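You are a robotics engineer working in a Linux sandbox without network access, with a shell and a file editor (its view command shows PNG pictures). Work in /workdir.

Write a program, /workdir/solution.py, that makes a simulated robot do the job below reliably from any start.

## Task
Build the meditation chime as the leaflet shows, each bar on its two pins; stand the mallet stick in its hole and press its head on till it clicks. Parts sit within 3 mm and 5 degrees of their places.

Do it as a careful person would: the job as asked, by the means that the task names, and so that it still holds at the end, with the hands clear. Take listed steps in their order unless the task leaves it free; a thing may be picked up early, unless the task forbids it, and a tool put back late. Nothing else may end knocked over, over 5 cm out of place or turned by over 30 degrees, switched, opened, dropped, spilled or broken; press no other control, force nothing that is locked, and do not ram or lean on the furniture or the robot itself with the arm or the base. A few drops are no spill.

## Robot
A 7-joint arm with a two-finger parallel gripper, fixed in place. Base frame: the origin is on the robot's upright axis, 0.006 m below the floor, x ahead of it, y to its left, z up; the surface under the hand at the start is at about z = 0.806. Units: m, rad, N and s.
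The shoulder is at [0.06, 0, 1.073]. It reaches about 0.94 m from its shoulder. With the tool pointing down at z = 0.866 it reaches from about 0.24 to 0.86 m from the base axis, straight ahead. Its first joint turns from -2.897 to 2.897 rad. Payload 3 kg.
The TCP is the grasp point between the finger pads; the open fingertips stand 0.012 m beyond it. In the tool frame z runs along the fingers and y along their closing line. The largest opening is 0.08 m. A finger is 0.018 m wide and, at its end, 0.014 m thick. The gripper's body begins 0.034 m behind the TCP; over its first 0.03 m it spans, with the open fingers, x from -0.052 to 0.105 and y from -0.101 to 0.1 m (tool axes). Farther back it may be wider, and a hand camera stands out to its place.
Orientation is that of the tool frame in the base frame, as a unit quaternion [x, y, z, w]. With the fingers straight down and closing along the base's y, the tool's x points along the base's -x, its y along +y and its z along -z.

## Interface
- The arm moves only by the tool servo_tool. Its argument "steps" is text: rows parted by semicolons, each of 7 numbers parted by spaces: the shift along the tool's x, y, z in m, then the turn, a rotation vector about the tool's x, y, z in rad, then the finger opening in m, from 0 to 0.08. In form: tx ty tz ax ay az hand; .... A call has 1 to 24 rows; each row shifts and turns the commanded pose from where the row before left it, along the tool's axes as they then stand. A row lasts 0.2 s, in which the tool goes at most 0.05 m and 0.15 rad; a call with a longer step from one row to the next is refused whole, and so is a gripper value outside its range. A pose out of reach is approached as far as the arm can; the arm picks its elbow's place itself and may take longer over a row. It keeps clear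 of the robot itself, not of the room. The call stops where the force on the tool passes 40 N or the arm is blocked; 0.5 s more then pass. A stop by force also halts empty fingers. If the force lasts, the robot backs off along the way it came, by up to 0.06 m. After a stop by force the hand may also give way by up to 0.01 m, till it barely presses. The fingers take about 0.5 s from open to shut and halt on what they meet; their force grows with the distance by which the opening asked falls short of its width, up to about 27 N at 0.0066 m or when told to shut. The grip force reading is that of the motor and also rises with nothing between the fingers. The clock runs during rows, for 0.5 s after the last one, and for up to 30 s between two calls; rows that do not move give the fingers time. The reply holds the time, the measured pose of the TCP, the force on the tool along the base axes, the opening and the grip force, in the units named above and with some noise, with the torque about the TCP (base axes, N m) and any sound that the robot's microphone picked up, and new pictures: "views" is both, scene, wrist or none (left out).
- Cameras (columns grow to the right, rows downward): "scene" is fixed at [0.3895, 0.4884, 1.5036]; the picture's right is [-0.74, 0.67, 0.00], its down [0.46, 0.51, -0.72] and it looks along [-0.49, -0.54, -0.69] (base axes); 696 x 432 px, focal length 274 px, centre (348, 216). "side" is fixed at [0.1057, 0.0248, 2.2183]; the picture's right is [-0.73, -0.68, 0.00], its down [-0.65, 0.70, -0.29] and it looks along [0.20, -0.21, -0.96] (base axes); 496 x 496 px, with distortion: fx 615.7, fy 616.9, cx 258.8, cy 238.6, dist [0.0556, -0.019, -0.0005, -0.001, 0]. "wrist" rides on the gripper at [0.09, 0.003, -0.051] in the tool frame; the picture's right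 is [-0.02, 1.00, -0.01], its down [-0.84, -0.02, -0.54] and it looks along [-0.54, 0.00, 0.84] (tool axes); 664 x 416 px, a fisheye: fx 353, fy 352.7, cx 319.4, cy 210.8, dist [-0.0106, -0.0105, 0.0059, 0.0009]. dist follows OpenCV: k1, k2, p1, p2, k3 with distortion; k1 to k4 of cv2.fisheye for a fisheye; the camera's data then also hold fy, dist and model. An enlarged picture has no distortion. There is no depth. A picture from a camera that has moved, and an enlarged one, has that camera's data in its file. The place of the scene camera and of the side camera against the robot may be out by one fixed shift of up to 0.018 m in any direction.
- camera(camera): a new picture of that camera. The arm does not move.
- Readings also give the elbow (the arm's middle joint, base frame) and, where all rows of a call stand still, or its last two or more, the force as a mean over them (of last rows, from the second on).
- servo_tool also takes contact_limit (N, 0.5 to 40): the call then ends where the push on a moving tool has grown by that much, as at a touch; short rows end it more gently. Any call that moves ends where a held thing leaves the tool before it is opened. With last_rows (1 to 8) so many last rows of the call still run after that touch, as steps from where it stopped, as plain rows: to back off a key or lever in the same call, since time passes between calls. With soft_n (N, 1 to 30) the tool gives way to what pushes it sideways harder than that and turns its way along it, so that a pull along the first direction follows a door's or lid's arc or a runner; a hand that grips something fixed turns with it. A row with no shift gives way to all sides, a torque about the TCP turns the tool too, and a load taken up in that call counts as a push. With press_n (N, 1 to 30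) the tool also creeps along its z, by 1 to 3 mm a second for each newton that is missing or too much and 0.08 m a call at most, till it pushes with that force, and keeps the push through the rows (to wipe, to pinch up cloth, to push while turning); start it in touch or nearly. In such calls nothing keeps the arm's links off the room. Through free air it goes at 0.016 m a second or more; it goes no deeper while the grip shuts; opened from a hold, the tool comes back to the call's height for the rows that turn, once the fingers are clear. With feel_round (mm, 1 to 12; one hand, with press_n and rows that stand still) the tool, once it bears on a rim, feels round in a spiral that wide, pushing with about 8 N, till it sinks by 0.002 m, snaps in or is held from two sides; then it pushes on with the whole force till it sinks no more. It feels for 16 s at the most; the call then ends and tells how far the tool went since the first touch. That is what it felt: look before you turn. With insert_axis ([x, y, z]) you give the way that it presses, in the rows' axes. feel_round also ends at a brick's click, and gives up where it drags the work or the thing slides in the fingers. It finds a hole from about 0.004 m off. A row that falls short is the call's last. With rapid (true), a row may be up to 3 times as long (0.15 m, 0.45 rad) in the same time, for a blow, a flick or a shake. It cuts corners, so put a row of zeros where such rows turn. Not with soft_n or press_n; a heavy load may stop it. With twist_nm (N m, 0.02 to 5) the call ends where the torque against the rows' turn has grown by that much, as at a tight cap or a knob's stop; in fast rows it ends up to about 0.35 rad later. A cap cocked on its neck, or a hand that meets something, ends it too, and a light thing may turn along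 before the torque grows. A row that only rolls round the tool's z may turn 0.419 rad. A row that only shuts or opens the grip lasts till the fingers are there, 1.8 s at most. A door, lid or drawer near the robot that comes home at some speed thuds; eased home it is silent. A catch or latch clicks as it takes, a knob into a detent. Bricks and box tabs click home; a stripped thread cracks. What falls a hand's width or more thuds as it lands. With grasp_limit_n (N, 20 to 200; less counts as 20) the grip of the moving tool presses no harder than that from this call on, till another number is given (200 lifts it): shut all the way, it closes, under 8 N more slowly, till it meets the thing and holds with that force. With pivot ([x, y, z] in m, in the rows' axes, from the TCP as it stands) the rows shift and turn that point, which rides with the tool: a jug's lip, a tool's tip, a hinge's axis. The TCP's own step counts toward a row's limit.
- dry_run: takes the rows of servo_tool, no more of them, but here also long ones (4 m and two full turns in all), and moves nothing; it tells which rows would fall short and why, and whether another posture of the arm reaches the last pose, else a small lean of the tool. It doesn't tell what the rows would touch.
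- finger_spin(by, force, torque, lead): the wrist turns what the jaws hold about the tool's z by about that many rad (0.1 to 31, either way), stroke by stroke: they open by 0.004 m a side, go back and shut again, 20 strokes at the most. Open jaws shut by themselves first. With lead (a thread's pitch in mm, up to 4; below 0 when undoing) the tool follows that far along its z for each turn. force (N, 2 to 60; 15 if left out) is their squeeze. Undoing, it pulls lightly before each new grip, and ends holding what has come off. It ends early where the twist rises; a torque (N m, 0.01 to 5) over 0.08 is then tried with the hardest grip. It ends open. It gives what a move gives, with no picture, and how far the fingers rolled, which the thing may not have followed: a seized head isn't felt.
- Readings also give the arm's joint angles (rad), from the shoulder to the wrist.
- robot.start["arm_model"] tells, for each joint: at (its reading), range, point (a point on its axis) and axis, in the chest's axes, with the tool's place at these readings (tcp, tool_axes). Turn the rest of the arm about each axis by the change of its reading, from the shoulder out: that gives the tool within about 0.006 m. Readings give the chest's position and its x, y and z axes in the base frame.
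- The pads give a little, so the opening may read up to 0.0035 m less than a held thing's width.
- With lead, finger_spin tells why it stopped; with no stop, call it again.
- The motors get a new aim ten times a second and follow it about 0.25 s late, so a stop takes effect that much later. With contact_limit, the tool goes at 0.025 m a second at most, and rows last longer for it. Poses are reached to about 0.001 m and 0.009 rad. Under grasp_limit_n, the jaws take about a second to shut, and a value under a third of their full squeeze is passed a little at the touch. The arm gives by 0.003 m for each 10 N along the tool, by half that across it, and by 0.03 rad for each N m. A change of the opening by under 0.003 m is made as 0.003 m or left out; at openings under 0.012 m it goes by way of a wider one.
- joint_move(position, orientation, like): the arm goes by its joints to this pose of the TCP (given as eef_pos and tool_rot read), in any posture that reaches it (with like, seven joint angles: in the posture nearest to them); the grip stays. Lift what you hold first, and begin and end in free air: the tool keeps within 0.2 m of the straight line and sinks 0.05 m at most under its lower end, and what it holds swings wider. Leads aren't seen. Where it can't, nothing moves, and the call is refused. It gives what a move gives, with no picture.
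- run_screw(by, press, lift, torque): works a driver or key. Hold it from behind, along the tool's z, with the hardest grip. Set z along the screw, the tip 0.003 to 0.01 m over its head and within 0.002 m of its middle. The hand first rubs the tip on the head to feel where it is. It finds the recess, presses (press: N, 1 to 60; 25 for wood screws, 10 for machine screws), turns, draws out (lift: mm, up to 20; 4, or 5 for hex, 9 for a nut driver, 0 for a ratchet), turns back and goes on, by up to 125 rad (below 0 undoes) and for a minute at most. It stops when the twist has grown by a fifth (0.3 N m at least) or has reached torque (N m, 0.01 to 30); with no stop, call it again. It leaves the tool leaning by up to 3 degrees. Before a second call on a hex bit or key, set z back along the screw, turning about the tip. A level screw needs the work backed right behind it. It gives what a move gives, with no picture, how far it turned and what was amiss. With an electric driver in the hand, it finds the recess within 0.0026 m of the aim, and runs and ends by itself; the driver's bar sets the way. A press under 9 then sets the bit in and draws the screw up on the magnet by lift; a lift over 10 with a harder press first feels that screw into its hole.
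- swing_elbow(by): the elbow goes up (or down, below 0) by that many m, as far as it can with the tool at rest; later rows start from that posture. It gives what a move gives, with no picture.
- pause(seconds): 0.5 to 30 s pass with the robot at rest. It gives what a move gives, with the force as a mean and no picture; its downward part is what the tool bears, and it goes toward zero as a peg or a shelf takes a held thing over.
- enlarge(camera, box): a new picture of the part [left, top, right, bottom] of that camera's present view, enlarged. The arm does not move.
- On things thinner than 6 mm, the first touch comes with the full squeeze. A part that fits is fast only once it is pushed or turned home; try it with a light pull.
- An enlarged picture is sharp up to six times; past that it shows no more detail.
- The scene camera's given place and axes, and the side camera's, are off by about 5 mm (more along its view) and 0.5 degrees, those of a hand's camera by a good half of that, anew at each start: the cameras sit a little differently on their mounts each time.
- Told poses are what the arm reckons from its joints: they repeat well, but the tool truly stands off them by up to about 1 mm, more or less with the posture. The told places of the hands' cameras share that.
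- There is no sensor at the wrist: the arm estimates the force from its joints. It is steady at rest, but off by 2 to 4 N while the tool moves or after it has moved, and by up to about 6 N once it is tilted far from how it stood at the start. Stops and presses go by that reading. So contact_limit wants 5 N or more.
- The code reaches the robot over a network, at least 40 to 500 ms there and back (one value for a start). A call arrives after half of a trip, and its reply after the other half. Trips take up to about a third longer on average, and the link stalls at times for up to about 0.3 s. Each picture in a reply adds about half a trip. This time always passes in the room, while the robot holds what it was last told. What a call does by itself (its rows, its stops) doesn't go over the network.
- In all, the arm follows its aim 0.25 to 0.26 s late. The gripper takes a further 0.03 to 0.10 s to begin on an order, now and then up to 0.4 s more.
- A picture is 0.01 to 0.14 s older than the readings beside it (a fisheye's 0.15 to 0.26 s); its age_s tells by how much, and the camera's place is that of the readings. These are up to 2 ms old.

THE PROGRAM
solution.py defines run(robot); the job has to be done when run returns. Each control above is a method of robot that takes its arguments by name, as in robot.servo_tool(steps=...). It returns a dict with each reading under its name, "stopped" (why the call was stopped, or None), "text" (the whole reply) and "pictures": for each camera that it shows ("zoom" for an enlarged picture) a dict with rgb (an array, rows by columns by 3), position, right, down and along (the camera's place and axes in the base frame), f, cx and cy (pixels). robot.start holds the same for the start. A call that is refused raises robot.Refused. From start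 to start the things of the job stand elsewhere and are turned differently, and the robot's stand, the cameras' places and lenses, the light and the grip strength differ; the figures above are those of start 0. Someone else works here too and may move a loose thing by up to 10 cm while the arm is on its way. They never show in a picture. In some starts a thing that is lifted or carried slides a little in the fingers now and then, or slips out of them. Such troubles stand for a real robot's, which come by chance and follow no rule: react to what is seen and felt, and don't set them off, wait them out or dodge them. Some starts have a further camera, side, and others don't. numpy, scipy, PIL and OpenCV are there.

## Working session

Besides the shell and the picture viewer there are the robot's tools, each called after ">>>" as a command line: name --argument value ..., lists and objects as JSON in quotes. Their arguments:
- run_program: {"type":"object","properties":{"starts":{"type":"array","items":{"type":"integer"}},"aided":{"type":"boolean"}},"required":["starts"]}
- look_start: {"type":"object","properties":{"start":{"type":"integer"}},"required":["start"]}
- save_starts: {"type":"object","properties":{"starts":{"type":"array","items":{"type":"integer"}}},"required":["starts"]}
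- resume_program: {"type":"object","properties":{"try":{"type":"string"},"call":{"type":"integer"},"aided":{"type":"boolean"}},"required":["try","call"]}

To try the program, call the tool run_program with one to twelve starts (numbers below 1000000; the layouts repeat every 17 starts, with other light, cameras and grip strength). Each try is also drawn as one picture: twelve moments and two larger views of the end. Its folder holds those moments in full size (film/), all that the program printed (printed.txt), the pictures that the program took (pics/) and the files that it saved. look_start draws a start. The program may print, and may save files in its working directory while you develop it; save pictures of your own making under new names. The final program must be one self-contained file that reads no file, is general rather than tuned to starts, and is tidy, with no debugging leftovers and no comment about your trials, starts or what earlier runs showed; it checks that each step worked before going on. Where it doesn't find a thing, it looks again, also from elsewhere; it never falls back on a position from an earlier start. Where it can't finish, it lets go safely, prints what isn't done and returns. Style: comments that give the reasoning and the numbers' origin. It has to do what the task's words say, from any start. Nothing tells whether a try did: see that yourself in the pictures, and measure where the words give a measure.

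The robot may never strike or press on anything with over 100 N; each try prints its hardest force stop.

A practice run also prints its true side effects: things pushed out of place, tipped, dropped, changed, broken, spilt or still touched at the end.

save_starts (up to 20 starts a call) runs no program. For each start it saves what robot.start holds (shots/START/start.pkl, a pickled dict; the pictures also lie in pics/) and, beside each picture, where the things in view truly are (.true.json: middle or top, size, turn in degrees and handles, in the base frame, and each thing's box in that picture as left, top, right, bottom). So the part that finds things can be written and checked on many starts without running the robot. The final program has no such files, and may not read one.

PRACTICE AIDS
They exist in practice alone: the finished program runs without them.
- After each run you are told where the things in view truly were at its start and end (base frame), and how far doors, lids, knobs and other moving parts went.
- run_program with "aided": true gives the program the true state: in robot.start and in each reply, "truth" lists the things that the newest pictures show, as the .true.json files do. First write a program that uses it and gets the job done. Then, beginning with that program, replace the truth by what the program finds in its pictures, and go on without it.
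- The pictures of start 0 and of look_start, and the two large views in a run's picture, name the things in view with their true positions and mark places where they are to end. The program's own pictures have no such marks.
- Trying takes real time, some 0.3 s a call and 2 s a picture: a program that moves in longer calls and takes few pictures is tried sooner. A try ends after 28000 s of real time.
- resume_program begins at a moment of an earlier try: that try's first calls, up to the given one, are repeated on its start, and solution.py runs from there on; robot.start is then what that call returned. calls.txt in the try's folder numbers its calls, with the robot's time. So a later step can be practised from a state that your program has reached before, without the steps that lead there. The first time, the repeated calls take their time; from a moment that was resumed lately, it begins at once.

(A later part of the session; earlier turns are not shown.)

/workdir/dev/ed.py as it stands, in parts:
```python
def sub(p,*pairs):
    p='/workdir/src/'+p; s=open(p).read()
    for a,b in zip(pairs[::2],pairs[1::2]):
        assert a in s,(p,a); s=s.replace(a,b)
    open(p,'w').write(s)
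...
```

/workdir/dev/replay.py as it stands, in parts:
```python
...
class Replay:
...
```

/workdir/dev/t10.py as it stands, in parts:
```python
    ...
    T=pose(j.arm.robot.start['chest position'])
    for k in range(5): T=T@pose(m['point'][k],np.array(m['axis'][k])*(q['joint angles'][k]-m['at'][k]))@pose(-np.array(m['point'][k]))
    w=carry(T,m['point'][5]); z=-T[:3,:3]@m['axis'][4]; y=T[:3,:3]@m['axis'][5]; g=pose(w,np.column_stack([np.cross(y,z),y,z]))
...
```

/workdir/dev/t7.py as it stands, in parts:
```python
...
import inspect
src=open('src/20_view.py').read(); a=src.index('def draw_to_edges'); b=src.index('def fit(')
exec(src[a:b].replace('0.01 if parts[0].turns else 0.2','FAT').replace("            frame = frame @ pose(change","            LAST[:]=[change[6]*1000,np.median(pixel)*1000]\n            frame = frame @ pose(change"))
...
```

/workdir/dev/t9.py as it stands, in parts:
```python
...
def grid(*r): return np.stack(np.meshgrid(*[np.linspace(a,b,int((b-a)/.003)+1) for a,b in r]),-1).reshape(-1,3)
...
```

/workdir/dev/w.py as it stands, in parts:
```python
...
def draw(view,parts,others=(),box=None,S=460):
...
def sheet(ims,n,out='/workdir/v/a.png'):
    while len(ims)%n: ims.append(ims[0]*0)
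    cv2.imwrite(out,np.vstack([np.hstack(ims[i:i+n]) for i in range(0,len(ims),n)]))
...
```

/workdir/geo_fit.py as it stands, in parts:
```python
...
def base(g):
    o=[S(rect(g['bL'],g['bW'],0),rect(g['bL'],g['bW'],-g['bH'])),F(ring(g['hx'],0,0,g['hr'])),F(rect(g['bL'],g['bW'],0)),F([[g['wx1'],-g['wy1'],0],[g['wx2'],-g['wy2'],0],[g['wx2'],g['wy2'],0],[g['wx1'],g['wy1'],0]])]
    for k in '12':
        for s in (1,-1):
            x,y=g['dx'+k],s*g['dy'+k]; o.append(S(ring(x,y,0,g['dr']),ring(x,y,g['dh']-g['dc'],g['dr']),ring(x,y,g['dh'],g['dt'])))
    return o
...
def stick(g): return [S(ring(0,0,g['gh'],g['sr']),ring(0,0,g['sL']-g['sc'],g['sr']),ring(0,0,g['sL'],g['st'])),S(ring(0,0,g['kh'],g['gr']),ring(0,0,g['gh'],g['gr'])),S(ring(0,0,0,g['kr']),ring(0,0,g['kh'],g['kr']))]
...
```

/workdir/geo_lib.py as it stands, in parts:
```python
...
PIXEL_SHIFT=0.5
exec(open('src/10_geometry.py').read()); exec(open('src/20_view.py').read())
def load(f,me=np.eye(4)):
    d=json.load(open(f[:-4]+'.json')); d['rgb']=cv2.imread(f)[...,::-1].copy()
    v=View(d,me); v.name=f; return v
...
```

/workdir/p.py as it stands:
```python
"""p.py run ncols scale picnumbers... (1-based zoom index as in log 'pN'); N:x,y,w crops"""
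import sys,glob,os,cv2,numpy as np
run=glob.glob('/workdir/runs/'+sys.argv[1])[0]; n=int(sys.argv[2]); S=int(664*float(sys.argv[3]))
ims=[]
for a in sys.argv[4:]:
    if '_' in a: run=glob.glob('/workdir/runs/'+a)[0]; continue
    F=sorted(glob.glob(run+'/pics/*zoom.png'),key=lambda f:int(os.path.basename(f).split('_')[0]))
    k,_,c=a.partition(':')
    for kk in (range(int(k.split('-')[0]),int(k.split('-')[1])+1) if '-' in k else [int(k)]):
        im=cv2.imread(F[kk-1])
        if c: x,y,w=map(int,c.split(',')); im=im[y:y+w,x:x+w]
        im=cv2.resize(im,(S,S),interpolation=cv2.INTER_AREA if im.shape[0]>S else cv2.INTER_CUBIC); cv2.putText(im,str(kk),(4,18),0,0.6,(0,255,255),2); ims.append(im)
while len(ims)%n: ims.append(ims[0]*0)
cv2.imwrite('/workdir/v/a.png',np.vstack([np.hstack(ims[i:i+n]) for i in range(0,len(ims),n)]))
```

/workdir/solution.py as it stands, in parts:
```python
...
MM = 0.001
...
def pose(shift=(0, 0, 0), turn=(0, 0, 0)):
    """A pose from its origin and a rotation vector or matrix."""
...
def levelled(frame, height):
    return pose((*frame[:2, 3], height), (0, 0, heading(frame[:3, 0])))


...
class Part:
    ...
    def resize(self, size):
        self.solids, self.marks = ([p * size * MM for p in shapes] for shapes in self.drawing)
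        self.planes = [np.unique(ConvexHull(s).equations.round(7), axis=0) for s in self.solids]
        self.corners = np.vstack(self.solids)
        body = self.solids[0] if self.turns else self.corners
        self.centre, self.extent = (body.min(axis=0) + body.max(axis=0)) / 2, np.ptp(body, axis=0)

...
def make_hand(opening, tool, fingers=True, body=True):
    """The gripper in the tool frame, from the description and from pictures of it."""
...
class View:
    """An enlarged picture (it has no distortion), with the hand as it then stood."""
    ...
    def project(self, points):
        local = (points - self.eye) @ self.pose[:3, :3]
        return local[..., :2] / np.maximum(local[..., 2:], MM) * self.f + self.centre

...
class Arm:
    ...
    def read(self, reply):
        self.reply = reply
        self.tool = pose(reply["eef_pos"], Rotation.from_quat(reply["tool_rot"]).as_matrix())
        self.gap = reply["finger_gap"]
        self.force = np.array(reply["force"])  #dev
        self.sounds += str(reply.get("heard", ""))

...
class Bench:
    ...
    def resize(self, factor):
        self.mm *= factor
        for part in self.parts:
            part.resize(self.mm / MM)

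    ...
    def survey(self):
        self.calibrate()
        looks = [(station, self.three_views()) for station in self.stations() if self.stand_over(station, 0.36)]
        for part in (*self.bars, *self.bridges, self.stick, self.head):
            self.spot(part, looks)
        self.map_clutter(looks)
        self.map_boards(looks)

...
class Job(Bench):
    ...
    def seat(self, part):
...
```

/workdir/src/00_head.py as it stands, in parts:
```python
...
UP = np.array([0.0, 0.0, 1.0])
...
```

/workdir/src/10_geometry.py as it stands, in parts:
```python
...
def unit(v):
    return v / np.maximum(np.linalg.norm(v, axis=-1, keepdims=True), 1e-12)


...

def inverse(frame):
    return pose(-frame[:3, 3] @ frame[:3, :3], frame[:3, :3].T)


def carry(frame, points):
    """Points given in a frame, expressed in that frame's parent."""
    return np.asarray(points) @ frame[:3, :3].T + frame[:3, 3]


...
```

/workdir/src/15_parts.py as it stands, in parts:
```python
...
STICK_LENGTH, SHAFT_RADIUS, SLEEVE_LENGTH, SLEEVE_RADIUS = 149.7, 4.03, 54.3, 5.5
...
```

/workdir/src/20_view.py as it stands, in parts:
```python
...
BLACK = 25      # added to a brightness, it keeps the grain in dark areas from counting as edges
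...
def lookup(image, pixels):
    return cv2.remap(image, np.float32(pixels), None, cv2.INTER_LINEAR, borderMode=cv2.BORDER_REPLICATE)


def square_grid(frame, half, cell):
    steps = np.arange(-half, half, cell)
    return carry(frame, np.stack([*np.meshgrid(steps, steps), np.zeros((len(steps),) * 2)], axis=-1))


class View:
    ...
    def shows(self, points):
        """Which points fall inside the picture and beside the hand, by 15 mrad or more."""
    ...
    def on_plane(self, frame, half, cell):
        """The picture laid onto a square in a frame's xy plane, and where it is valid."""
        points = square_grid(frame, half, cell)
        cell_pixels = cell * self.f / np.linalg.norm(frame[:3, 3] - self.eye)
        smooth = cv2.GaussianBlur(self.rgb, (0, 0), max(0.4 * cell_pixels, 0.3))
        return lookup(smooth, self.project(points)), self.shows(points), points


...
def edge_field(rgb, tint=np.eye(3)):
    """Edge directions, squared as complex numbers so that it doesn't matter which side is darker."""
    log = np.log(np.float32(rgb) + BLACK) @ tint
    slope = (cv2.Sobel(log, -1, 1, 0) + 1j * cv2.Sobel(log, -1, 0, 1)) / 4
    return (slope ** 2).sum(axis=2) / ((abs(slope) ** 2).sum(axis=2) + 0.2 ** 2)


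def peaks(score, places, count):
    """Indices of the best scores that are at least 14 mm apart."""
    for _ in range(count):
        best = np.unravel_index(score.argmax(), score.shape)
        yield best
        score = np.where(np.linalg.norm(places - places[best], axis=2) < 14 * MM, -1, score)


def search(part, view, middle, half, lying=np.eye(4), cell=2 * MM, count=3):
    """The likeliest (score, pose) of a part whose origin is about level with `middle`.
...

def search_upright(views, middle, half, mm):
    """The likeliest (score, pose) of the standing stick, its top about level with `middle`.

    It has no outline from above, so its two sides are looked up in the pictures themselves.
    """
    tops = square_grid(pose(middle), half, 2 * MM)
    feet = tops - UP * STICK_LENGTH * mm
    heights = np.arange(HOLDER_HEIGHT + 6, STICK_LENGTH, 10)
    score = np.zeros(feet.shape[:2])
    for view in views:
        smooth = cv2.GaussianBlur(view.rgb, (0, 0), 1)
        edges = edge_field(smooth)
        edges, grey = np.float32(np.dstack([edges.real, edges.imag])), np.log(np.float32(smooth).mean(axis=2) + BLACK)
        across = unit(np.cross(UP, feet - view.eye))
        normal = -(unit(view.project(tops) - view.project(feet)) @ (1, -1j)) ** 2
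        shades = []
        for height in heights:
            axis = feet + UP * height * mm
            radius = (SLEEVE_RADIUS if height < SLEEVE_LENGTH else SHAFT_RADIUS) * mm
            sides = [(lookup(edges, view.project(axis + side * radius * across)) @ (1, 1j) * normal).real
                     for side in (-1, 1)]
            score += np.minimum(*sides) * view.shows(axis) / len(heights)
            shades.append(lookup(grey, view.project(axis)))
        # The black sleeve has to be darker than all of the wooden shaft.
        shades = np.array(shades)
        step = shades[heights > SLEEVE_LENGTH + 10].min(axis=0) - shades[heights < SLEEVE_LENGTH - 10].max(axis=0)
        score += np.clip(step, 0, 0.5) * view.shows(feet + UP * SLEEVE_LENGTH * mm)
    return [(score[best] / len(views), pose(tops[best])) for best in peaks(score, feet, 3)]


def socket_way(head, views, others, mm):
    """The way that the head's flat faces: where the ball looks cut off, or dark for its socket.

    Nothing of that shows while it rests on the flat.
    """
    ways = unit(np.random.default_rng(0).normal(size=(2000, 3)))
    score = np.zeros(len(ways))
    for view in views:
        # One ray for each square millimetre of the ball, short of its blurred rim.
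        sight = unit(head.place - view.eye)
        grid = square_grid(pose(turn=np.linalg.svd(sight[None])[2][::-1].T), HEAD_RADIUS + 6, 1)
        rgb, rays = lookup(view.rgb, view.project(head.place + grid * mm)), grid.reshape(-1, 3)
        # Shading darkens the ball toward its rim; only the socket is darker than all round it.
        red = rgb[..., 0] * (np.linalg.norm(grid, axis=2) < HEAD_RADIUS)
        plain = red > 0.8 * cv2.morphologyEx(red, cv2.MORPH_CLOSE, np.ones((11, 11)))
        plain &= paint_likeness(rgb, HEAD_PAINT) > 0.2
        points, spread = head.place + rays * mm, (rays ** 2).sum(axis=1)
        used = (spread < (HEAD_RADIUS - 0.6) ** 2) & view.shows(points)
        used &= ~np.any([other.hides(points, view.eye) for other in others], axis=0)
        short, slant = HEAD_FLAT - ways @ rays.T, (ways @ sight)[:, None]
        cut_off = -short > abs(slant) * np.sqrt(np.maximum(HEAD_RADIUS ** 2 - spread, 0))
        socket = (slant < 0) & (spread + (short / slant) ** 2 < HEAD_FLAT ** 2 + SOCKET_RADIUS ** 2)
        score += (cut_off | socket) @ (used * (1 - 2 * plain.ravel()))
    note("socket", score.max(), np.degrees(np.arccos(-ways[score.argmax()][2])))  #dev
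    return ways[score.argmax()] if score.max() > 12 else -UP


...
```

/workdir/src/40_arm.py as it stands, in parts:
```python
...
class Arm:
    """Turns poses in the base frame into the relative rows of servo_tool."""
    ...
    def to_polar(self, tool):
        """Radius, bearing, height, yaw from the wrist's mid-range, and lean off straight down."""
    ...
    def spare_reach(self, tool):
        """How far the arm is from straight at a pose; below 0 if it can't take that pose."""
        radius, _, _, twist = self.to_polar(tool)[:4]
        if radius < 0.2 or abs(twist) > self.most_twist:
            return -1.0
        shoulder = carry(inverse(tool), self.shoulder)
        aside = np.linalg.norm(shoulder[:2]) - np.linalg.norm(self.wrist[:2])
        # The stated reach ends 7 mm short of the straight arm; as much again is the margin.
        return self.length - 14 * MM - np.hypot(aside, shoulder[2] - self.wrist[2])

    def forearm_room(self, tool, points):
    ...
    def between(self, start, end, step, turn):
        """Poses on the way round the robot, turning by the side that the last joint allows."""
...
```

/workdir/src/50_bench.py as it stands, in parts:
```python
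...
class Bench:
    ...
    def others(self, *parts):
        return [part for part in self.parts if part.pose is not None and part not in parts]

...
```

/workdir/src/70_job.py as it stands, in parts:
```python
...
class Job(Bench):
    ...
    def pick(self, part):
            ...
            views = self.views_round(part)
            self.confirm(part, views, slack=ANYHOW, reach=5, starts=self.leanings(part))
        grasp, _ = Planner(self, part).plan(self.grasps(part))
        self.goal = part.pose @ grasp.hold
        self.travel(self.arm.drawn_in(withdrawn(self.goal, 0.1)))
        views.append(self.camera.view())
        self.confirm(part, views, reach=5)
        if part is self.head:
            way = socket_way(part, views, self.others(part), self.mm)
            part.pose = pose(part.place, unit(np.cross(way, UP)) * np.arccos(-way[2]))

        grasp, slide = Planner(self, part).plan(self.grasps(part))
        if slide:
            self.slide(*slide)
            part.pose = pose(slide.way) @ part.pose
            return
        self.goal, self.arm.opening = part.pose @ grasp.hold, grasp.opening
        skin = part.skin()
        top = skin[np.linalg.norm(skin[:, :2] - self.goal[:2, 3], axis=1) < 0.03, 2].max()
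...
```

```bash
cd /workdir && ./P 017_start9 82 104 | cut -c1-190 | head -120; python3 p.py 017_start9 4 0.55 86 87 90 91 92 93 94 96 98 101 102 103
```

```text
p82 refit white bar 1.00 [0.0 -0.5 -0.3 2.5 11.2 -3.6] T[-0.9 0.9 1.3]
p82 on seat? white bar [-0.0 -0.5 -0.3] 0.69
p82 ===== stick
p82 travel at 234.08
p82 travel at 234.08
p83 refit stick 0.73 [-11.8 17.1 13.5 -77.0 -56.5 -12.2] T[-7.5 11.6 16.1]
p83 plan 0.54 0.53 [-0.0 0.0 -14.0] [0.0 -0.0 -57.3] -100.03 37.80
p83 travel at 253.55
p84 refit stick 0.76 [2.6 -2.1 -3.4 13.1 14.0 -17.0] T[-5.8 10.0 13.0]
p84 plan 0.54 0.53 [-0.0 0.0 -14.0] [0.0 -0.0 -57.3] -101.18 37.80
p84 travel at 253.55
p85 refit stick 0.81 [3.5 -3.9 -5.2 9.6 9.1 29.4] T[-3.3 6.0 8.1]
p85 at grasp [-1.3 -0.4 1.2 4.6 -0.3 3.8] [-0.2 0.3 2.1] 37.30
p85 gripped 5.90 7.80 34.00 [-0.2 0.4 1.6]
p85 place cost 0.03
p85 travel at 215.83
p85 off aim [-2.0 -0.5 0.9 0.7 1.3 -0.6]
p86 refit stick 0.92 [0.8 0.5 2.8 48.7 40.7 0.0] T[-3.5 6.2 10.2]
p86 in hand [-0.9 0.3 -16.1] [-61.8 0.6 -998.1]
p86 chime 0.92 [0.0 1.0 -1.5 -0.2 -3.5 -0.6] T[0.9 1.4 2.0]
p86   > servo_tool row 5: the held thing left the tool; the commanded pose is now the measured one {} [0.4, 0.2, 0.3] 0.00
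p86 move ended row 5: the held thing left the tool; the commanded pose is  [-0.4 -0.3 -0.6 -3.6 1.2 -1.1] [0.4 0.2 0.3]
p86 SETBACK the stick slipped out of the fingers
p86 travel at 228.18
p89     stick 0.56 0.46 [140.0 -5.8 42.5] [0.4 0.5 10.0]
p89     stick 0.45 0.71 [177.4 21.3 32.5] [-0.5 0.5 10.0]
p89     stick 0.42 0.66 [185.2 31.6 34.0] [-0.1 0.2 10.0]
p89 spotted stick 1.25 False
p89     stick 0.86 0.93 [336.7 25.1 -18.7] [1.9 9.8 0.9]
p89     stick 0.86 0.90 [303.7 72.2 -20.0] [-0.6 9.9 0.9]
p89     stick 0.85 0.85 [328.7 24.0 -15.5] [4.2 9.1 0.7]
p89     stick 0.85 0.76 [322.7 70.0 -13.6] [1.7 9.9 0.2]
p89     stick 0.85 0.75 [330.2 71.0 -14.8] [3.8 9.2 0.7]
p89     stick 0.85 0.78 [325.0 70.5 -14.3] [5.7 8.2 0.6]
p89     stick 0.84 0.88 [305.9 23.3 -15.4] [-3.7 9.3 -0.4]
p89     stick 0.84 0.81 [332.1 24.4 -15.5] [-4.2 9.1 0.6]
p89 spotted stick 1.36 T[-40.6 -124.2 -10.6]
p89 travel at 228.18
p90 travel at 169.03
p91 refit stick 0.68 [1.7 -10.9 9.8 105.0 -0.4 51.5] T[-39.1 -134.7 -12.7]
p91 plan 26.48 21.53 [2.6 10.8 -15.1] [-8.8 -35.9 -43.8] -93.70 37.80
p91 travel at 169.03
p92 refit stick 0.68 [0.2 1.5 0.3 1.6 -3.9 -138.4] T[-39.1 -135.1 -11.1]
p92 plan 25.91 21.53 [1.1 11.1 -15.1] [-3.7 -36.7 -43.8] -93.86 37.80
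p92 travel at 124.23
p93 refit stick 0.67 [0.1 1.0 0.3 -4.9 -4.6 19.7] T[-38.7 -135.5 -10.4]
p93 at grasp [0.1 -0.2 0.4 4.0 -5.1 -1.3] [1.3 -0.8 4.8] 37.30
p93 gripped 8.30 7.80 33.90 [1.2 -0.9 4.9]
p93 place cost 0.06
p93 travel at 214.54
p93   > servo_tool None {'out of reach, approached as far as the arm can': 'row 20 (row 20: joint 2, 4 at its end (1 is at the shoulder
p93 move ended None [-31.9 -18.4 25.4 -94.3 228.6 198.9] [0.0 -0.5 -0.9]
p93 SETBACK the arm was stopped on its way
p93 place cost 0.33
p93 travel at 254.54
p93 off aim [-1.6 -0.3 -3.5 4.1 -8.0 -8.0]
p94 refit stick 0.68 [0.1 -0.0 -2.4 4.9 26.4 -0.0] T[-58.8 73.3 148.6]
p94 refit stick 0.73 [-0.1 -1.1 -6.2 78.4 26.6 1.7] T[-58.3 76.9 144.5]
p94 in hand [-15.2 0.0 0.9] [-703.6 34.5 -709.8]
p94 chime 0.78 [-1.1 1.1 -0.1 2.7 1.4 1.1] T[2.1 2.4 1.8]
p95 refit stick 0.65 [-0.2 -0.0 -5.0 -9.2 -14.6 0.0] T[-53.8 73.0 100.5]
p95 refit stick 0.72 [-0.1 0.1 -7.0 8.9 -16.7 -0.0] T[-53.5 74.5 98.5]
p95 in hand [-10.2 -0.3 5.8] [-711.3 18.8 -702.6]
p95 chime 0.89 [0.5 -0.4 -0.8 0.1 -2.7 0.5] T[1.6 1.9 1.1]
p95 move ended row 4: touch [-21.2 1.5 -21.1 -0.8 6.5 -3.8] [2.2 0.3 -4.0]
p95 lowered [-0.9 -0.5 25.3] [2.2 0.3 -4.0]
p96 refit stick 0.74 [0.2 0.1 -5.0 10.4 -16.4 -0.0] T[-54.6 74.5 93.3]
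p96 refit stick 0.74 [0.3 0.1 -5.2 10.9 -16.2 -0.0] T[-54.6 74.5 93.1]
p96 in hand [-6.4 -0.2 9.4] [-720.2 3.8 -693.8]
p96 chime 0.82 [-0.3 0.2 0.2 0.1 0.8 0.3] T[1.8 2.2 1.3]
p96 is on? [-1.5 0.7 20.0] 0.00 1.05
p97 refit stick 0.70 [-0.1 0.0 -1.0 -8.6 2.6 0.0] T[-54.3 72.0 103.4]
p97 refit stick 0.70 [-0.1 0.0 -1.0 -8.6 2.6 0.0] T[-54.3 72.0 103.4]
p97 in hand [-5.7 -0.3 10.1] [-714.0 5.5 -700.1]
p97 chime 0.94 [-0.0 -0.0 0.4 1.8 2.6 0.6] T[1.8 2.3 1.7]
p97 move ended row 8: touch [-19.0 1.1 -19.2 -4.7 2.1 0.7] [2.6 0.9 -5.9]
p97 lowered [-0.1 0.4 19.4] [2.6 0.9 -5.9]
p98 refit stick 0.73 [-0.0 0.0 -3.9 -1.8 -5.1 -0.0] T[-54.7 72.9 88.6]
p98 refit stick 0.73 [0.0 -2.5 -6.3 254.2 -26.1 1.4] T[-52.2 88.6 88.5]
p98 in hand [-3.0 -0.1 16.3] [-867.8 5.6 -496.9]
p98 chime 0.85 [0.1 -0.0 -0.3 -0.4 -2.5 0.8] T[1.8 2.2 1.4]
p98 is on? [-15.8 2.1 15.4] 0.00 14.48
p99 refit stick 0.55 [0.1 -0.0 1.0 21.1 -2.6 0.0] T[-53.7 75.6 105.2]
p99 refit stick 0.71 [0.2 1.5 -6.5 146.6 -25.5 0.0] T[-51.3 86.2 98.5]
p99 in hand [3.4 -0.1 18.2] [-931.8 -4.6 -363.1]
p99 chime 1.00 [0.4 1.4 -0.9 -4.2 2.9 -5.7] T[3.1 1.8 0.6]
p99 lowered [-3.8 1.6 -12.9] [4.0 -0.4 -7.7]
p100 refit stick 0.81 [-0.4 0.0 1.6 1.0 0.6 0.0] T[-62.1 67.3 66.6]
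p100 in hand [1.9 -0.5 17.6] [-932.1 -3.9 -362.2]
p100 chime 0.98 [-0.4 -1.3 0.7 3.2 -1.4 2.9] T[1.9 2.2 1.2]
p100 is on? [-3.5 2.1 -12.2] 0.00 0.42
p101 travel at 243.66
p101 off aim [-1.8 0.4 0.8 4.1 -4.6 1.6]
p102 travel at 235.40
p103 refit stick 0.07 [1.7 -2.5 21.0 11.1 24.7 -4.7] T[-66.3 64.1 99.7]
p103 SETBACK the stick isn't where it was
p103 travel at 275.40
```

View /workdir/v/a.png

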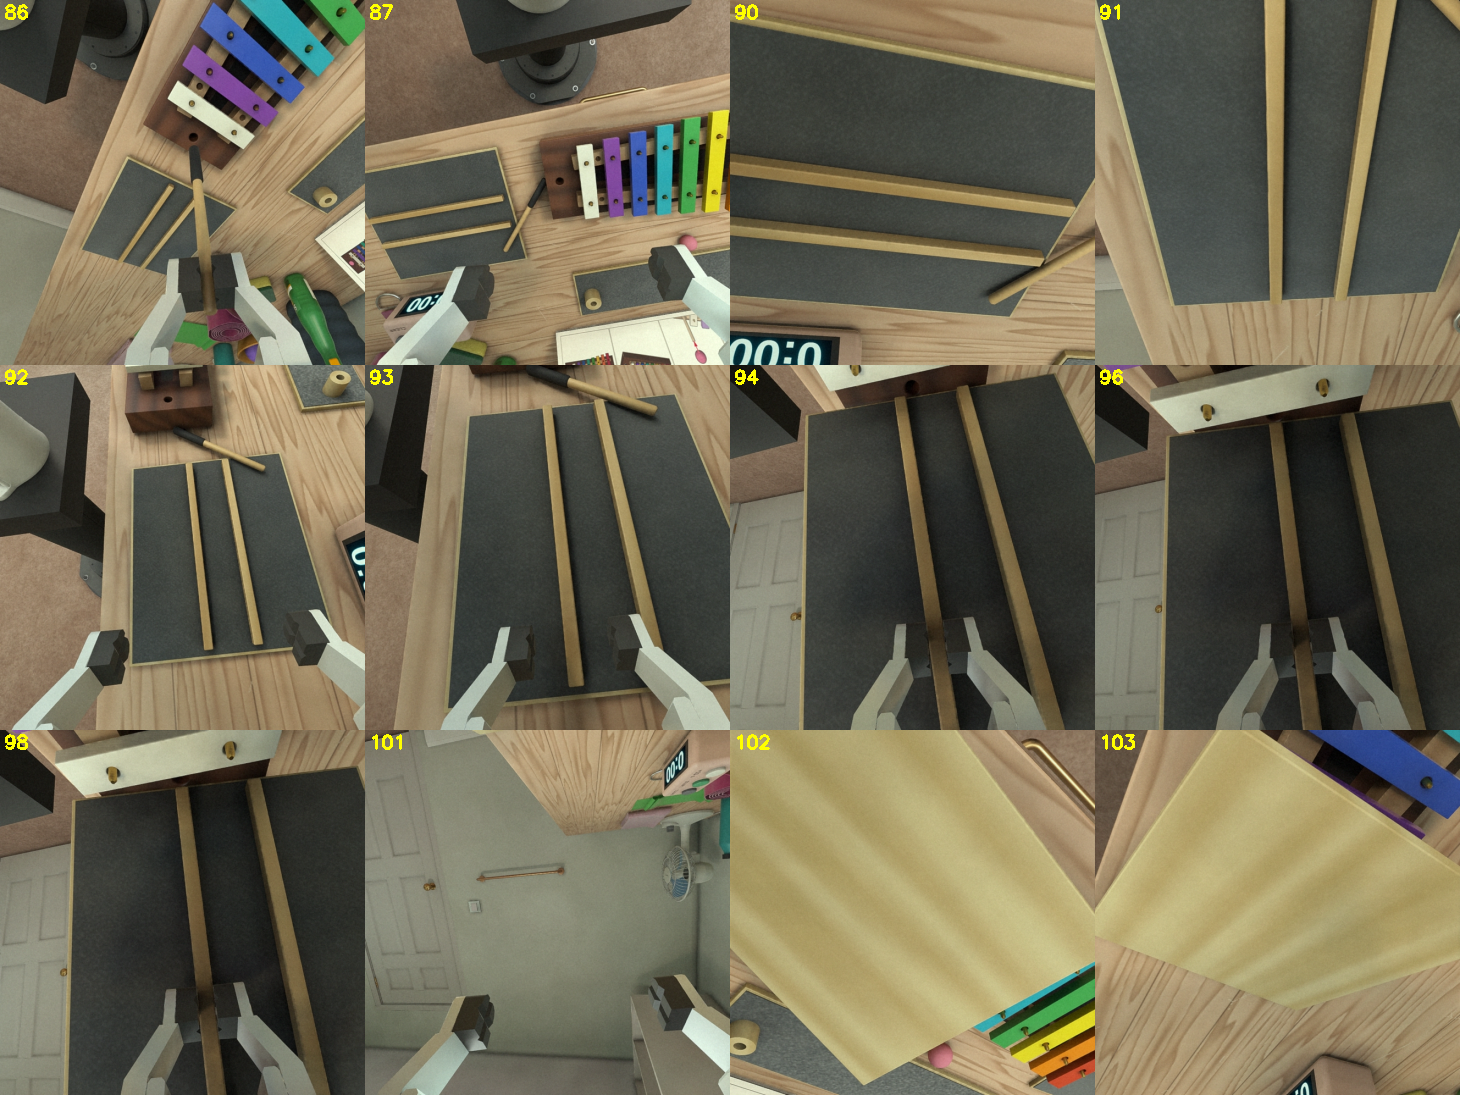

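```bash
cd /workdir && cat dev/replay.py; for r in 016_start7 016_start8 017_start9; do grep -n "spotted stick\|===== stick\|DROP" runs/$r/log.txt | awk '{print $1,$2,$4,$5,$6}' | cut -d: -f2 | tr '\n' ';' | cut -c1-700; echo; done; (export OMP_NUM_THREADS=1; (STOP=470 python3 dev/rp.py 017_start9 > /tmp/a.log 2>&1 &) ; python3 dev/rp.py 016_start8 > /tmp/b.log 2>&1 &) ; sleep 1
```

```text
"""usage: exec this after setting RUN (folder) and SRC (program). Gives Replay robot + helpers."""
import json,glob,sys,time,os,pickle
os.environ['REPLAY']='1'
import numpy as np, cv2
np.set_printoptions(precision=2,suppress=True,linewidth=170)
class End(BaseException): pass
class Replay:
    class Refused(Exception): pass
    def __init__(s,run,stop=10**9):
        s.start,s.C=pickle.load(open(run+'/calls.pkl','rb')); s.F=sorted(glob.glob(run+'/pics/*zoom.png'),key=lambda f:int(os.path.basename(f).split('_')[0])); s.i=s.k=0; s.stop=stop
    def __getattr__(s,name):
        def call(**kw):
            if s.i>=min(len(s.C),s.stop): raise End('end')
            n,k,r=s.C[s.i]; s.i+=1
            if n!=name: raise End(f'diverged at {s.i}: {n} vs {name}')
            if isinstance(r,str): raise s.Refused(r)
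            if 'zoom' in r['pictures']: r['pictures']['zoom']['rgb']=cv2.imread(s.F[s.k])[...,::-1].copy(); s.k+=1
            return r
        return call
c54 p22 spotted stick 1.50;c67 p24 DROP 0.12 ;c116 p37 DROP 0.71 ;c374 p103 ===== stick ;c385 p108 spotted stick 1.32;c404 p112 DROP 0.20 ;c411 p115 spotted stick 1.25;c411 p115 spotted stick 1.18;c429 p122 spotted stick 1.25;c429 p122 spotted stick 1.37;c444 p128 spotted stick 1.25;c444 p128 spotted stick 1.33;c455 p133 spotted stick 1.25;c455 p133 spotted stick 1.30;c467 p138 spotted stick 1.25;c467 p138 spotted stick 1.36;c479 p143 spotted stick 1.25;c479 p143 spotted stick 1.34;c490 p148 spotted stick 1.25;c490 p148 spotted stick 1.34;c502 p153 spotted stick 1.25;c502 p153 spotted stick 1.36;c514 p158 spotted stick 1.25;c514 p158 spotted stick 1.33;c560 p173 DROP 0.69 ;

c50 p22 spotted stick 1.31;c65 p24 DROP 0.30 ;c112 p37 DROP 0.26 ;c335 p96 ===== stick ;c352 p100 DROP 0.84 ;c359 p103 spotted stick 1.25;c359 p103 spotted stick 1.31;c373 p109 spotted stick 1.25;c373 p109 spotted stick 1.35;c396 p116 spotted stick 1.25;c396 p116 spotted stick 1.32;c407 p121 spotted stick 1.25;c407 p121 spotted stick 1.24;c418 p126 spotted stick 1.25;c418 p126 spotted stick 1.27;c430 p131 spotted stick 1.25;c430 p131 spotted stick 1.28;c442 p136 spotted stick 1.25;c442 p136 spotted stick 1.28;c453 p141 spotted stick 1.25;c453 p141 spotted stick 1.27;c465 p146 spotted stick 1.25;c465 p146 spotted stick 1.26;c491 p153 DROP 0.35 ;

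c55 p22 spotted stick 1.28;c298 p82 ===== stick ;c326 p89 spotted stick 1.25;c326 p89 spotted stick 1.36;c390 p106 spotted stick 1.25;c390 p106 spotted stick 1.19;c430 p117 spotted stick 1.25;c430 p117 spotted stick 1.39;c443 p123 spotted stick 1.25;c443 p123 spotted stick 1.40;c455 p128 spotted stick 1.25;c455 p128 spotted stick 1.34;c466 p133 spotted stick 1.25;c466 p133 spotted stick 1.39;c477 p138 spotted stick 1.25;c477 p138 spotted stick 1.41;c490 p144 spotted stick 1.25;c490 p144 spotted stick 1.34;c513 p151 spotted stick 1.25;c513 p151 spotted stick 1.35;c524 p156 spotted stick 1.25;c524 p156 spotted stick 1.26;c536 p161 spotted stick 1.25;c536 p161 spotted stick 1.27;c548 p166 spott
```

```bash
cd /workdir; cat /tmp/a.log /tmp/b.log; ls -la v/*.pkl | awk '{print $5,$9}' | tr '\n' ' '; ps aux | grep rp.py | grep -v grep | wc -l; tail -1 runs/017_start2/log.txt; tail -1 runs/017_start9/log.txt; python3 - <<'E'
import pickle
st,C=pickle.load(open('/workdir/runs/017_start9/calls.pkl','rb'))
k=0
for n,kw,r in C:
    if n=='enlarge':
        k+=1
        if k==87: print([t for t in r['truth'] if 'stick' in t['name']])
print(st['arm_model']['range'])
E
```

```text
ended end
Traceback (most recent call last):
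  File "/workdir/dev/rp.py", line 18, in <module>
    for r in sys.argv[1:]: save(r)
                           ~~~~^^^
  File "/workdir/dev/rp.py", line 14, in save
    G,j,V=rp(run,int(os.environ.get('STOP',10**9)))
          ~~^^^^^^^^^^^^^^^^^^^^^^^^^^^^^^^^^^^^^^^
  File "/workdir/dev/rp.py", line 10, in rp
    try: j.build()
         ~~~~~~~^^
  File "sol", line 1878, in _build
  File "sol", line 1756, in install
  File "sol", line 1617, in place
  File "sol", line 1607, in cost
  File "sol", line 1601, in tool_for
  File "sol", line 1413, in seat
ValueError: matmul: Input operand 0 does not have enough dimensions (has 0, gufunc core with signature (n?,k),(k,m?)->(n?,m?) requires 1)
104870612 v/010_start0.pkl 192379723 v/010_start1.pkl 197720123 v/010_start12.pkl 130092337 v/010_start2.pkl 202995091 v/010_start3.pkl 132787291 v/010_start5.pkl 141996082 v/010_start6.pkl 130069851 v/010_start9.pkl 118332595 v/012_start0.pkl 114353975 v/012_start1.pkl 110438820 v/014_start5.pkl 179388632 v/017_start9.pkl 99883 v/world0.pkl 116275 v/world13.pkl 164011 v/world21.pkl 88699 v/world6.pkl 0
c374 p105 t636 cpu 75.02
c601 p185 t1276 cpu 252.36
[{'name': 'mallet stick', 'centre': [0.423, -0.105, 0.809], 'size': [0.011, 0.011, 0.144], 'yaw': 50.0, 'tilt': 86, 'foot_top_z': [0.797, 0.82]}]
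[[-2.86234, 2.86234], [-1.72788, 1.72788], [-2.86234, 2.86234], [0.10472, 3.03687], [-2.86234, 2.86234], [-0.57596, 3.12414], [-3.64774, 2.07694]]
```

```bash
cd /workdir && cat > dev/q.py <<'E'
"""quick(run) -> job (current source, state after the survey; cached) and view(n) (lazy, 1-based)"""
exec(open('/workdir/dev/w.py').read())
def quick(run):
    f=f'/workdir/v/q_{run}.pkl'; R='/workdir/runs/'+run
    if not os.path.exists(f):
        G={}; exec(compile(open(R+'/solution.py').read(),'sol','exec'),G)
        k=G['Job'](G['_Spy'](Replay(R))); k.survey()
        pickle.dump(dict(mm=k.mm,level=k.level,clutter=k.clutter,boards=k.boards,mount_error=k.camera.mount_error,poses=[p.pose for p in k.parts]),open(f,'wb'))
    d=pickle.load(open(f,'rb')); r=Replay(R); j=Job(r)
    j.resize(d['mm']/MM); j.level=d['level']; j.clutter=d['clutter']; j.boards=d['boards']; j.camera.mount_error=d['mount_error']
    for p,q in zip(j.parts,d['poses']): p.pose=q
    j.bridges.sort(key=lambda b: np.linalg.norm(b.place-j.base.place))
    P=[None]; last=r.start
    for n,kw,x in r.C:
        if isinstance(x,str): continue
        if n=='enlarge': P.append((x,last))
        elif 'eef_pos' in x: last=x
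    def view(n):
        x,l=P[n]; z=dict(x['pictures']['zoom'],rgb=cv2.imread(r.F[n-1])[...,::-1]); tool=pose(l['eef_pos'],Rotation.from_quat(l['tool_rot']).as_matrix())
        v=View(z,d['mount_error'],make_hand(l['finger_gap'],tool)); v.tool=tool; v.gap=l['finger_gap']; v.truth=x.get('truth'); v.n=n; return v
    return j,view
def seat_all(j,parts):
    for p in parts:
        if p in j.bridges: j.clearings[p]=levelled(p.pose,p.bottom)
        p.pose=j.seat(p); j.built.append(p)
E
cat > /tmp/t1.py <<'E'
exec(open('/workdir/dev/q.py').read())
ims=[]
for run,ns in (('016_start7',(106,113,116)),('016_start8',(101,104,105)),('017_start9',(87,88,83))):
    j,view=quick(run)
    for n in ns:
        v=view(n); T=[t for t in v.truth if 'stick' in t['name']]
        print(run,n,[(t['centre'],t['yaw'],t.get('tilt')) for t in T], round(j.level,4))
        c=v.project(np.array(T[0]['centre'])) if T else np.array([332,332]); w=300 if n not in (83,104,105,116) else 500
        x,y=np.clip(c-w/2,0,664-w).astype(int); ims.append(draw(v,[],box=(x,y,w),S=400))
sheet(ims,3)
E
time python3 /tmp/t1.py
```

```text
016_start7 106 [([0.661, -0.112, 0.888], 79.0, 0)] 0.8081
016_start7 113 [([0.718, -0.11, 0.874], 84.0, 56)] 0.8081
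016_start7 116 [([0.718, -0.11, 0.874], 84.0, 56)] 0.8081
016_start8 101 [([0.453, 0.225, 0.802], 123.0, 91)] 0.7984
016_start8 104 [([0.453, 0.225, 0.802], 123.0, 91)] 0.7984
016_start8 105 [([0.453, 0.225, 0.802], 123.0, 91)] 0.7984
017_start9 87 [([0.423, -0.105, 0.809], 50.0, 86)] 0.7997
017_start9 88 [([0.423, -0.105, 0.809], 50.0, 86)] 0.7997
017_start9 83 [([0.618, -0.043, 0.879], 122.0, 0)] 0.7997
real	1m12.104s
user	1m13.418s
sys	0m1.530s
```

View /workdir/v/a.png

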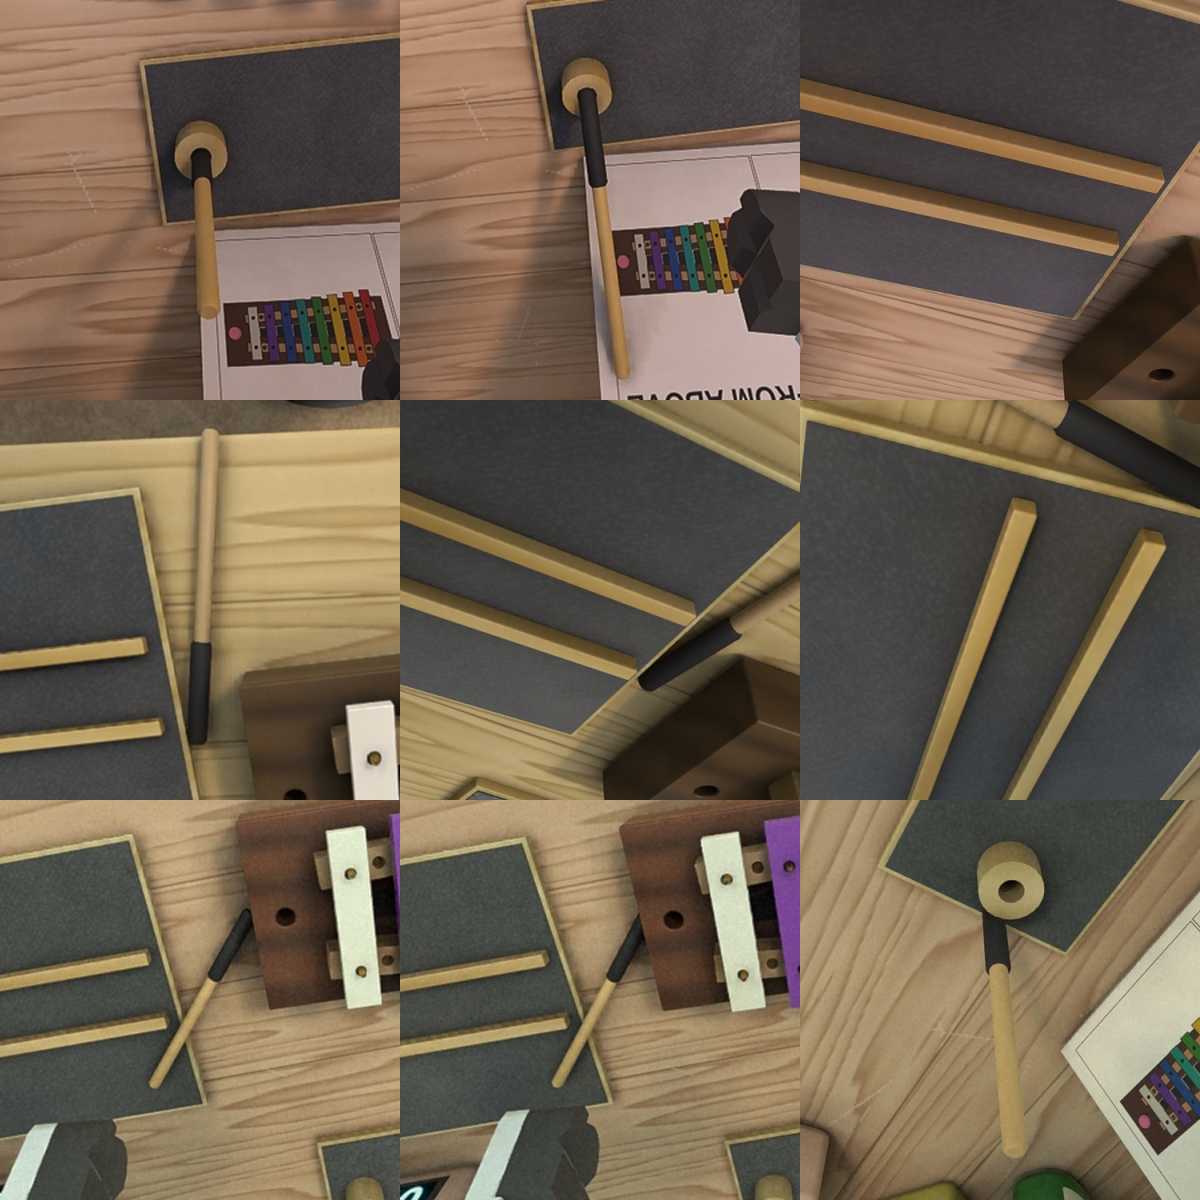

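```bash
cd /workdir && cat > /tmp/t2.py <<'E'
exec(open('/workdir/dev/q.py').read())
import re
for run in sorted(glob.glob('/workdir/runs/01[0-7]_*')):
    if not os.path.exists(run+'/calls.pkl'): continue
    r=Replay(run); a=Arm(r); lo=9; k=0
    for n,kw,x in r.C:
        if isinstance(x,str) or 'eef_pos' not in x: continue
        tool=pose(x['eef_pos'],Rotation.from_quat(x['tool_rot']).as_matrix())
        hub=carry(tool,a.wrist*UP)-a.shoulder
        if 'out of reach' in x['text'] and 'at its end' in x['text']:
            k+=1
            if k<3: print(run[-11:],re.search(r'joint [^(]*',x['text'][x['text'].index('out of reach'):])[0],np.array(x['joint angles']),'hub r %.2f z %.2f'%(np.linalg.norm(hub[:2]),hub[2]),a.to_polar(tool))
        else: lo=min(lo,np.linalg.norm(hub[:2]))
    print(run[-11:],'least hub r %.2f'%lo,end='; ')
print(a.wrist,a.length)
E
python3 /tmp/t2.py
```

```text
/010_start0 least hub r 0.21; /010_start1 least hub r 0.38; 010_start12 least hub r 0.38; /010_start2 least hub r 0.32; /010_start3 least hub r 0.38; /010_start5 least hub r 0.38; /010_start6 least hub r 0.38; /010_start9 least hub r 0.21; /011_start5 least hub r 0.38; /012_start0 least hub r 0.21; /012_start1 least hub r 0.38; 013_start11 least hub r 0.38; /013_start5 least hub r 0.38; 014_start11 least hub r 0.38; /014_start5 least hub r 0.38; /015_start3 least hub r 0.38; /015_start6 least hub r 0.38; 016_start10 least hub r 0.23; /016_start7 least hub r 0.31; /016_start8 least hub r 0.38; 017_start12 least hub r 0.38; 017_start14 least hub r 0.31; /017_start2 least hub r 0.32; /017_start9 joint 2, 4 at its end  [-1.1  -1.72  1.17  3.03  1.45  1.34 -0.15] hub r 0.23 z 0.12 [ 0.32 -0.21  1.02 -1.43 -0.22 -0.45  0.  ]
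/017_start9 least hub r 0.21; [ 0.09 -0.01 -0.21] 0.7193781910613735
```

```bash
cd /workdir && cp -r src dev/src_v2 && cat > /tmp/e.py <<'E'
exec(open('/workdir/dev/ed.py').read())
between('20_view.py','def search_upright','def socket_way','''def stick_likeness(views, joints, ways, shaft, mm):
    """How well the views show the sleeve ending at the joints, and that many mm of shaft along the ways.

    A rail has two such sides, and a board's border such a change from black to wood; only the stick has both.
    """
    marks = np.arange(-23, shaft, 9)
    total, count = 0, 0
    for view in views:
        smooth = cv2.GaussianBlur(view.rgb, (0, 0), 1)
        edges = edge_field(smooth)
        edges, red = np.float32(np.dstack([edges.real, edges.imag])), np.log(np.float32(smooth[..., 0]) + BLACK)
        across = unit(np.cross(ways, joints - view.eye))
        normal = -(unit(view.project(joints + ways * MM) - view.project(joints)) @ (1, -1j)) ** 2
        sides, shades = [], []
        for mark in marks:
            axis, radius = joints + ways * mark * mm, (SLEEVE_RADIUS if mark < 0 else SHAFT_RADIUS) * mm
            sides.append(np.minimum(*((lookup(edges, view.project(axis + side * across)) @ (1, 1j) * normal).real
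                                      for side in (-radius, radius))))
            shades.append(lookup(red, view.project(axis)))
        step = np.min(shades[3:7], axis=0) - np.max(shades[:3], axis=0)
        shown = view.shows(joints) & view.shows(joints + ways * marks[6] * mm)
        total, count = total + shown * np.mean(sides, axis=0) * np.clip(2.5 * step, 0, 2), count + shown
    return total / np.maximum(count, min(len(views), 2))


def search_stick(views, middle, half, mm, upright):
    """The likeliest (score, pose) of the stick, standing on or lying over the level of `middle`.

    Standing or leaning, it has no fixed outline from above, so it is looked up in the pictures themselves.
    """
    shaft = STICK_LENGTH - SLEEVE_LENGTH
    if upright:
        joints = square_grid(pose(middle + UP * SLEEVE_LENGTH * mm), half, 2 * MM)
        ways = np.broadcast_to(UP, joints.shape)
        score = stick_likeness(views, joints, ways, shaft, mm)
    else:
        def best_of(joints, ways, views, shaft):
            joints, ways = np.broadcast_arrays(joints, unit(ways))
            score = stick_likeness(views, joints, ways, shaft, mm)
            best = np.argsort(-score.max(axis=1))[:60, None]
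            return (values[best, score.argmax(axis=1)[best]] for values in (score, joints, ways))

        # First level, from the sharpest changes in one view; then aside, and at last along the line of sight.
        rgb, valid, places = views[0].on_plane(pose(middle), half, 2 * MM)
        change = valid * cv2.morphologyEx(np.log(np.float32(rgb[..., 0]) + BLACK), cv2.MORPH_GRADIENT, np.ones((3, 3)))
        ways = Rotation.from_rotvec(np.outer(np.arange(63) * 0.1, UP)).apply((1, 0, 0))
        score, joints, ways = best_of(places[change > np.percentile(change, 88)][:, None], ways, views[:1], 35)
        for depth, shifts, leans in ((0, np.arange(-2, 3) * 0.7, np.arange(-7, 8) * 0.012),
                                     (1, np.arange(-3, 25) * 5.0, np.tan(np.arange(-16, 17) * 0.07))):
            sight = unit(views[0].eye - joints)
            toward = sight if depth else unit(np.cross(sight, ways))
            shifts, leans = (grid.reshape(-1, 1) for grid in np.meshgrid(shifts * MM, leans))
            score, joints, ways = best_of(joints + shifts * toward, ways + leans * toward, views if depth else views[:1], shaft)
    return [(score[best], pointing(joints[best] + ways[best] * shaft * mm, ways[best])) for best in peaks(score, joints, 3)]


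''')
sub('20_view.py','places - places[best], axis=2)','places - places[best], axis=-1)')
sub('10_geometry.py','''def inverse(frame):''','''def pointing(shift, way):
    """A pose whose z is tipped the shortest way from straight up to that way."""
    return pose(shift, unit(np.cross(UP, way)) * np.arccos(np.clip(way[2], -1, 1)))


def inverse(frame):''')
sub('70_job.py','''            way = socket_way(part, views, self.others(part), self.mm)
            part.pose = pose(part.place, unit(np.cross(way, UP)) * np.arccos(-way[2]))
''','''            part.pose = pointing(part.place, -socket_way(part, views, self.others(part), self.mm))
''')
sub('40_arm.py','''        """How far the arm is from straight at a pose; below 0 if it can't take that pose."""''','''        """How far the arm is from straight, or from folded, at a pose; below 0 if it can't take that pose."""''',
'''        # The stated reach ends 7 mm short of the straight arm; as much again is the margin.
        return self.length - 14 * MM - np.hypot(aside, shoulder[2] - self.wrist[2])
''','''        span = np.hypot(aside, shoulder[2] - self.wrist[2])
        # The stated reach ends 7 mm short of the straight arm; as much again is the margin.
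        # With the elbow at its stop, the wrist is 0.2 m from the shoulder.
        return min(self.length - 14 * MM - span, span - 0.21)
''')
E
python3 /tmp/e.py; cat > /tmp/t3.py <<'E'
exec(open('/workdir/dev/q.py').read())
def terr(j,P,views):
    T=[t for v in views for t in v.truth if 'stick' in t['name']]
    if not T: return 'no truth'
    return '%4.0f mm tilt %3.0f/%d'%(np.linalg.norm(carry(P,j.stick.centre)-T[0]['centre'])*1000,np.degrees(np.arccos(P[2,2])),T[0]['tilt'])
for run,ns in (('016_start7',(106,113,120,126)),('016_start8',(101,107,114,119)),('017_start9',(87,104,115,121))):
    j,view=quick(run)
    for n in ns:
        V=[view(n+k) for k in range(3)]; e=V[0].eye; a=V[0].pose[:3,2]; mid=e+a*(j.level+.006-e[2])/a[2]
        for up in (1,0):
            t=time.time(); F=search_stick(V,mid,0.28 if not up else .2,j.mm,up)
            print(run,n,up,'%.1fs'%(time.time()-t),' | '.join('%.2f %s'%(s,terr(j,P,V)) for s,P in F))
E
python3 /tmp/t3.py
```

```text
016_start7 106 1 0.4s 0.76    2 mm tilt   0/0 | 0.20  131 mm tilt   0/0 | 0.19  142 mm tilt   0/0
016_start7 106 0 1.3s 0.50   11 mm tilt  27/0 | 0.40  119 mm tilt  25/0 | 0.33  102 mm tilt   5/0
016_start7 113 1 0.4s 0.47   21 mm tilt   0/56 | 0.47   78 mm tilt   0/56 | 0.33   87 mm tilt   0/56
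016_start7 113 0 1.3s 1.16    3 mm tilt  58/56 | 0.86   33 mm tilt  79/56 | 0.70   70 mm tilt  11/56
016_start7 120 1 0.4s 0.06  259 mm tilt   0/56 | 0.05  320 mm tilt   0/56 | 0.04  374 mm tilt   0/56
016_start7 120 0 1.3s 0.27  353 mm tilt 101/56 | 0.27  315 mm tilt 100/56 | 0.27  318 mm tilt 118/56
016_start7 126 1 0.4s 0.05  318 mm tilt   0/56 | 0.05  409 mm tilt   0/56 | 0.05  253 mm tilt   0/56
016_start7 126 0 1.3s 0.29  315 mm tilt 100/56 | 0.28  361 mm tilt  97/56 | 0.28  306 mm tilt 108/56
016_start8 101 1 0.4s 0.10   86 mm tilt   0/91 | 0.09   93 mm tilt   0/91 | 0.09  114 mm tilt   0/91
016_start8 101 0 1.3s 1.22   78 mm tilt  90/91 | 1.00   10 mm tilt 111/91 | 0.64   54 mm tilt  86/91
016_start8 107 1 0.4s 0.11  259 mm tilt   0/91 | 0.05  231 mm tilt   0/91 | 0.05  247 mm tilt   0/91
016_start8 107 0 1.4s 1.21   80 mm tilt  83/91 | 0.96    2 mm tilt  87/91 | 0.24  166 mm tilt 114/91
016_start8 114 1 0.4s 0.07  288 mm tilt   0/91 | 0.05  133 mm tilt   0/91 | 0.04  275 mm tilt   0/91
016_start8 114 0 1.3s 0.22  119 mm tilt 121/91 | 0.22  101 mm tilt 141/91 | 0.21  268 mm tilt 126/91
016_start8 119 1 0.5s 0.06  227 mm tilt   0/91 | 0.03  176 mm tilt   0/91 | 0.03  240 mm tilt   0/91
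016_start8 119 0 1.3s 0.40  261 mm tilt 119/91 | 0.34  135 mm tilt 167/91 | 0.34  137 mm tilt  69/91
017_start9 87 1 0.4s 0.20   78 mm tilt   0/86 | 0.13   86 mm tilt   0/86 | 0.05  149 mm tilt   0/86
017_start9 87 0 1.3s 1.51    3 mm tilt  90/86 | 1.07   48 mm tilt  97/86 | 1.02   60 mm tilt  90/86
017_start9 104 1 0.4s 0.01  169 mm tilt   0/91 | 0.01  202 mm tilt   0/91 | 0.01  246 mm tilt   0/91
017_start9 104 0 1.2s 0.64  302 mm tilt 141/91 | 0.63  269 mm tilt 147/91 | 0.53  326 mm tilt 118/91
017_start9 115 1 0.4s 0.05  318 mm tilt   0/91 | 0.02  266 mm tilt   0/91 | 0.02  291 mm tilt   0/91
017_start9 115 0 1.3s 0.27  323 mm tilt  53/91 | 0.26  336 mm tilt 123/91 | 0.25  338 mm tilt  97/91
017_start9 121 1 0.4s 0.04  619 mm tilt   0/91 | 0.03  576 mm tilt   0/91 | 0.03  600 mm tilt   0/91
017_start9 121 0 1.2s 0.32  349 mm tilt 147/91 | 0.26  338 mm tilt  43/91 | 0.25  310 mm tilt  46/91
```

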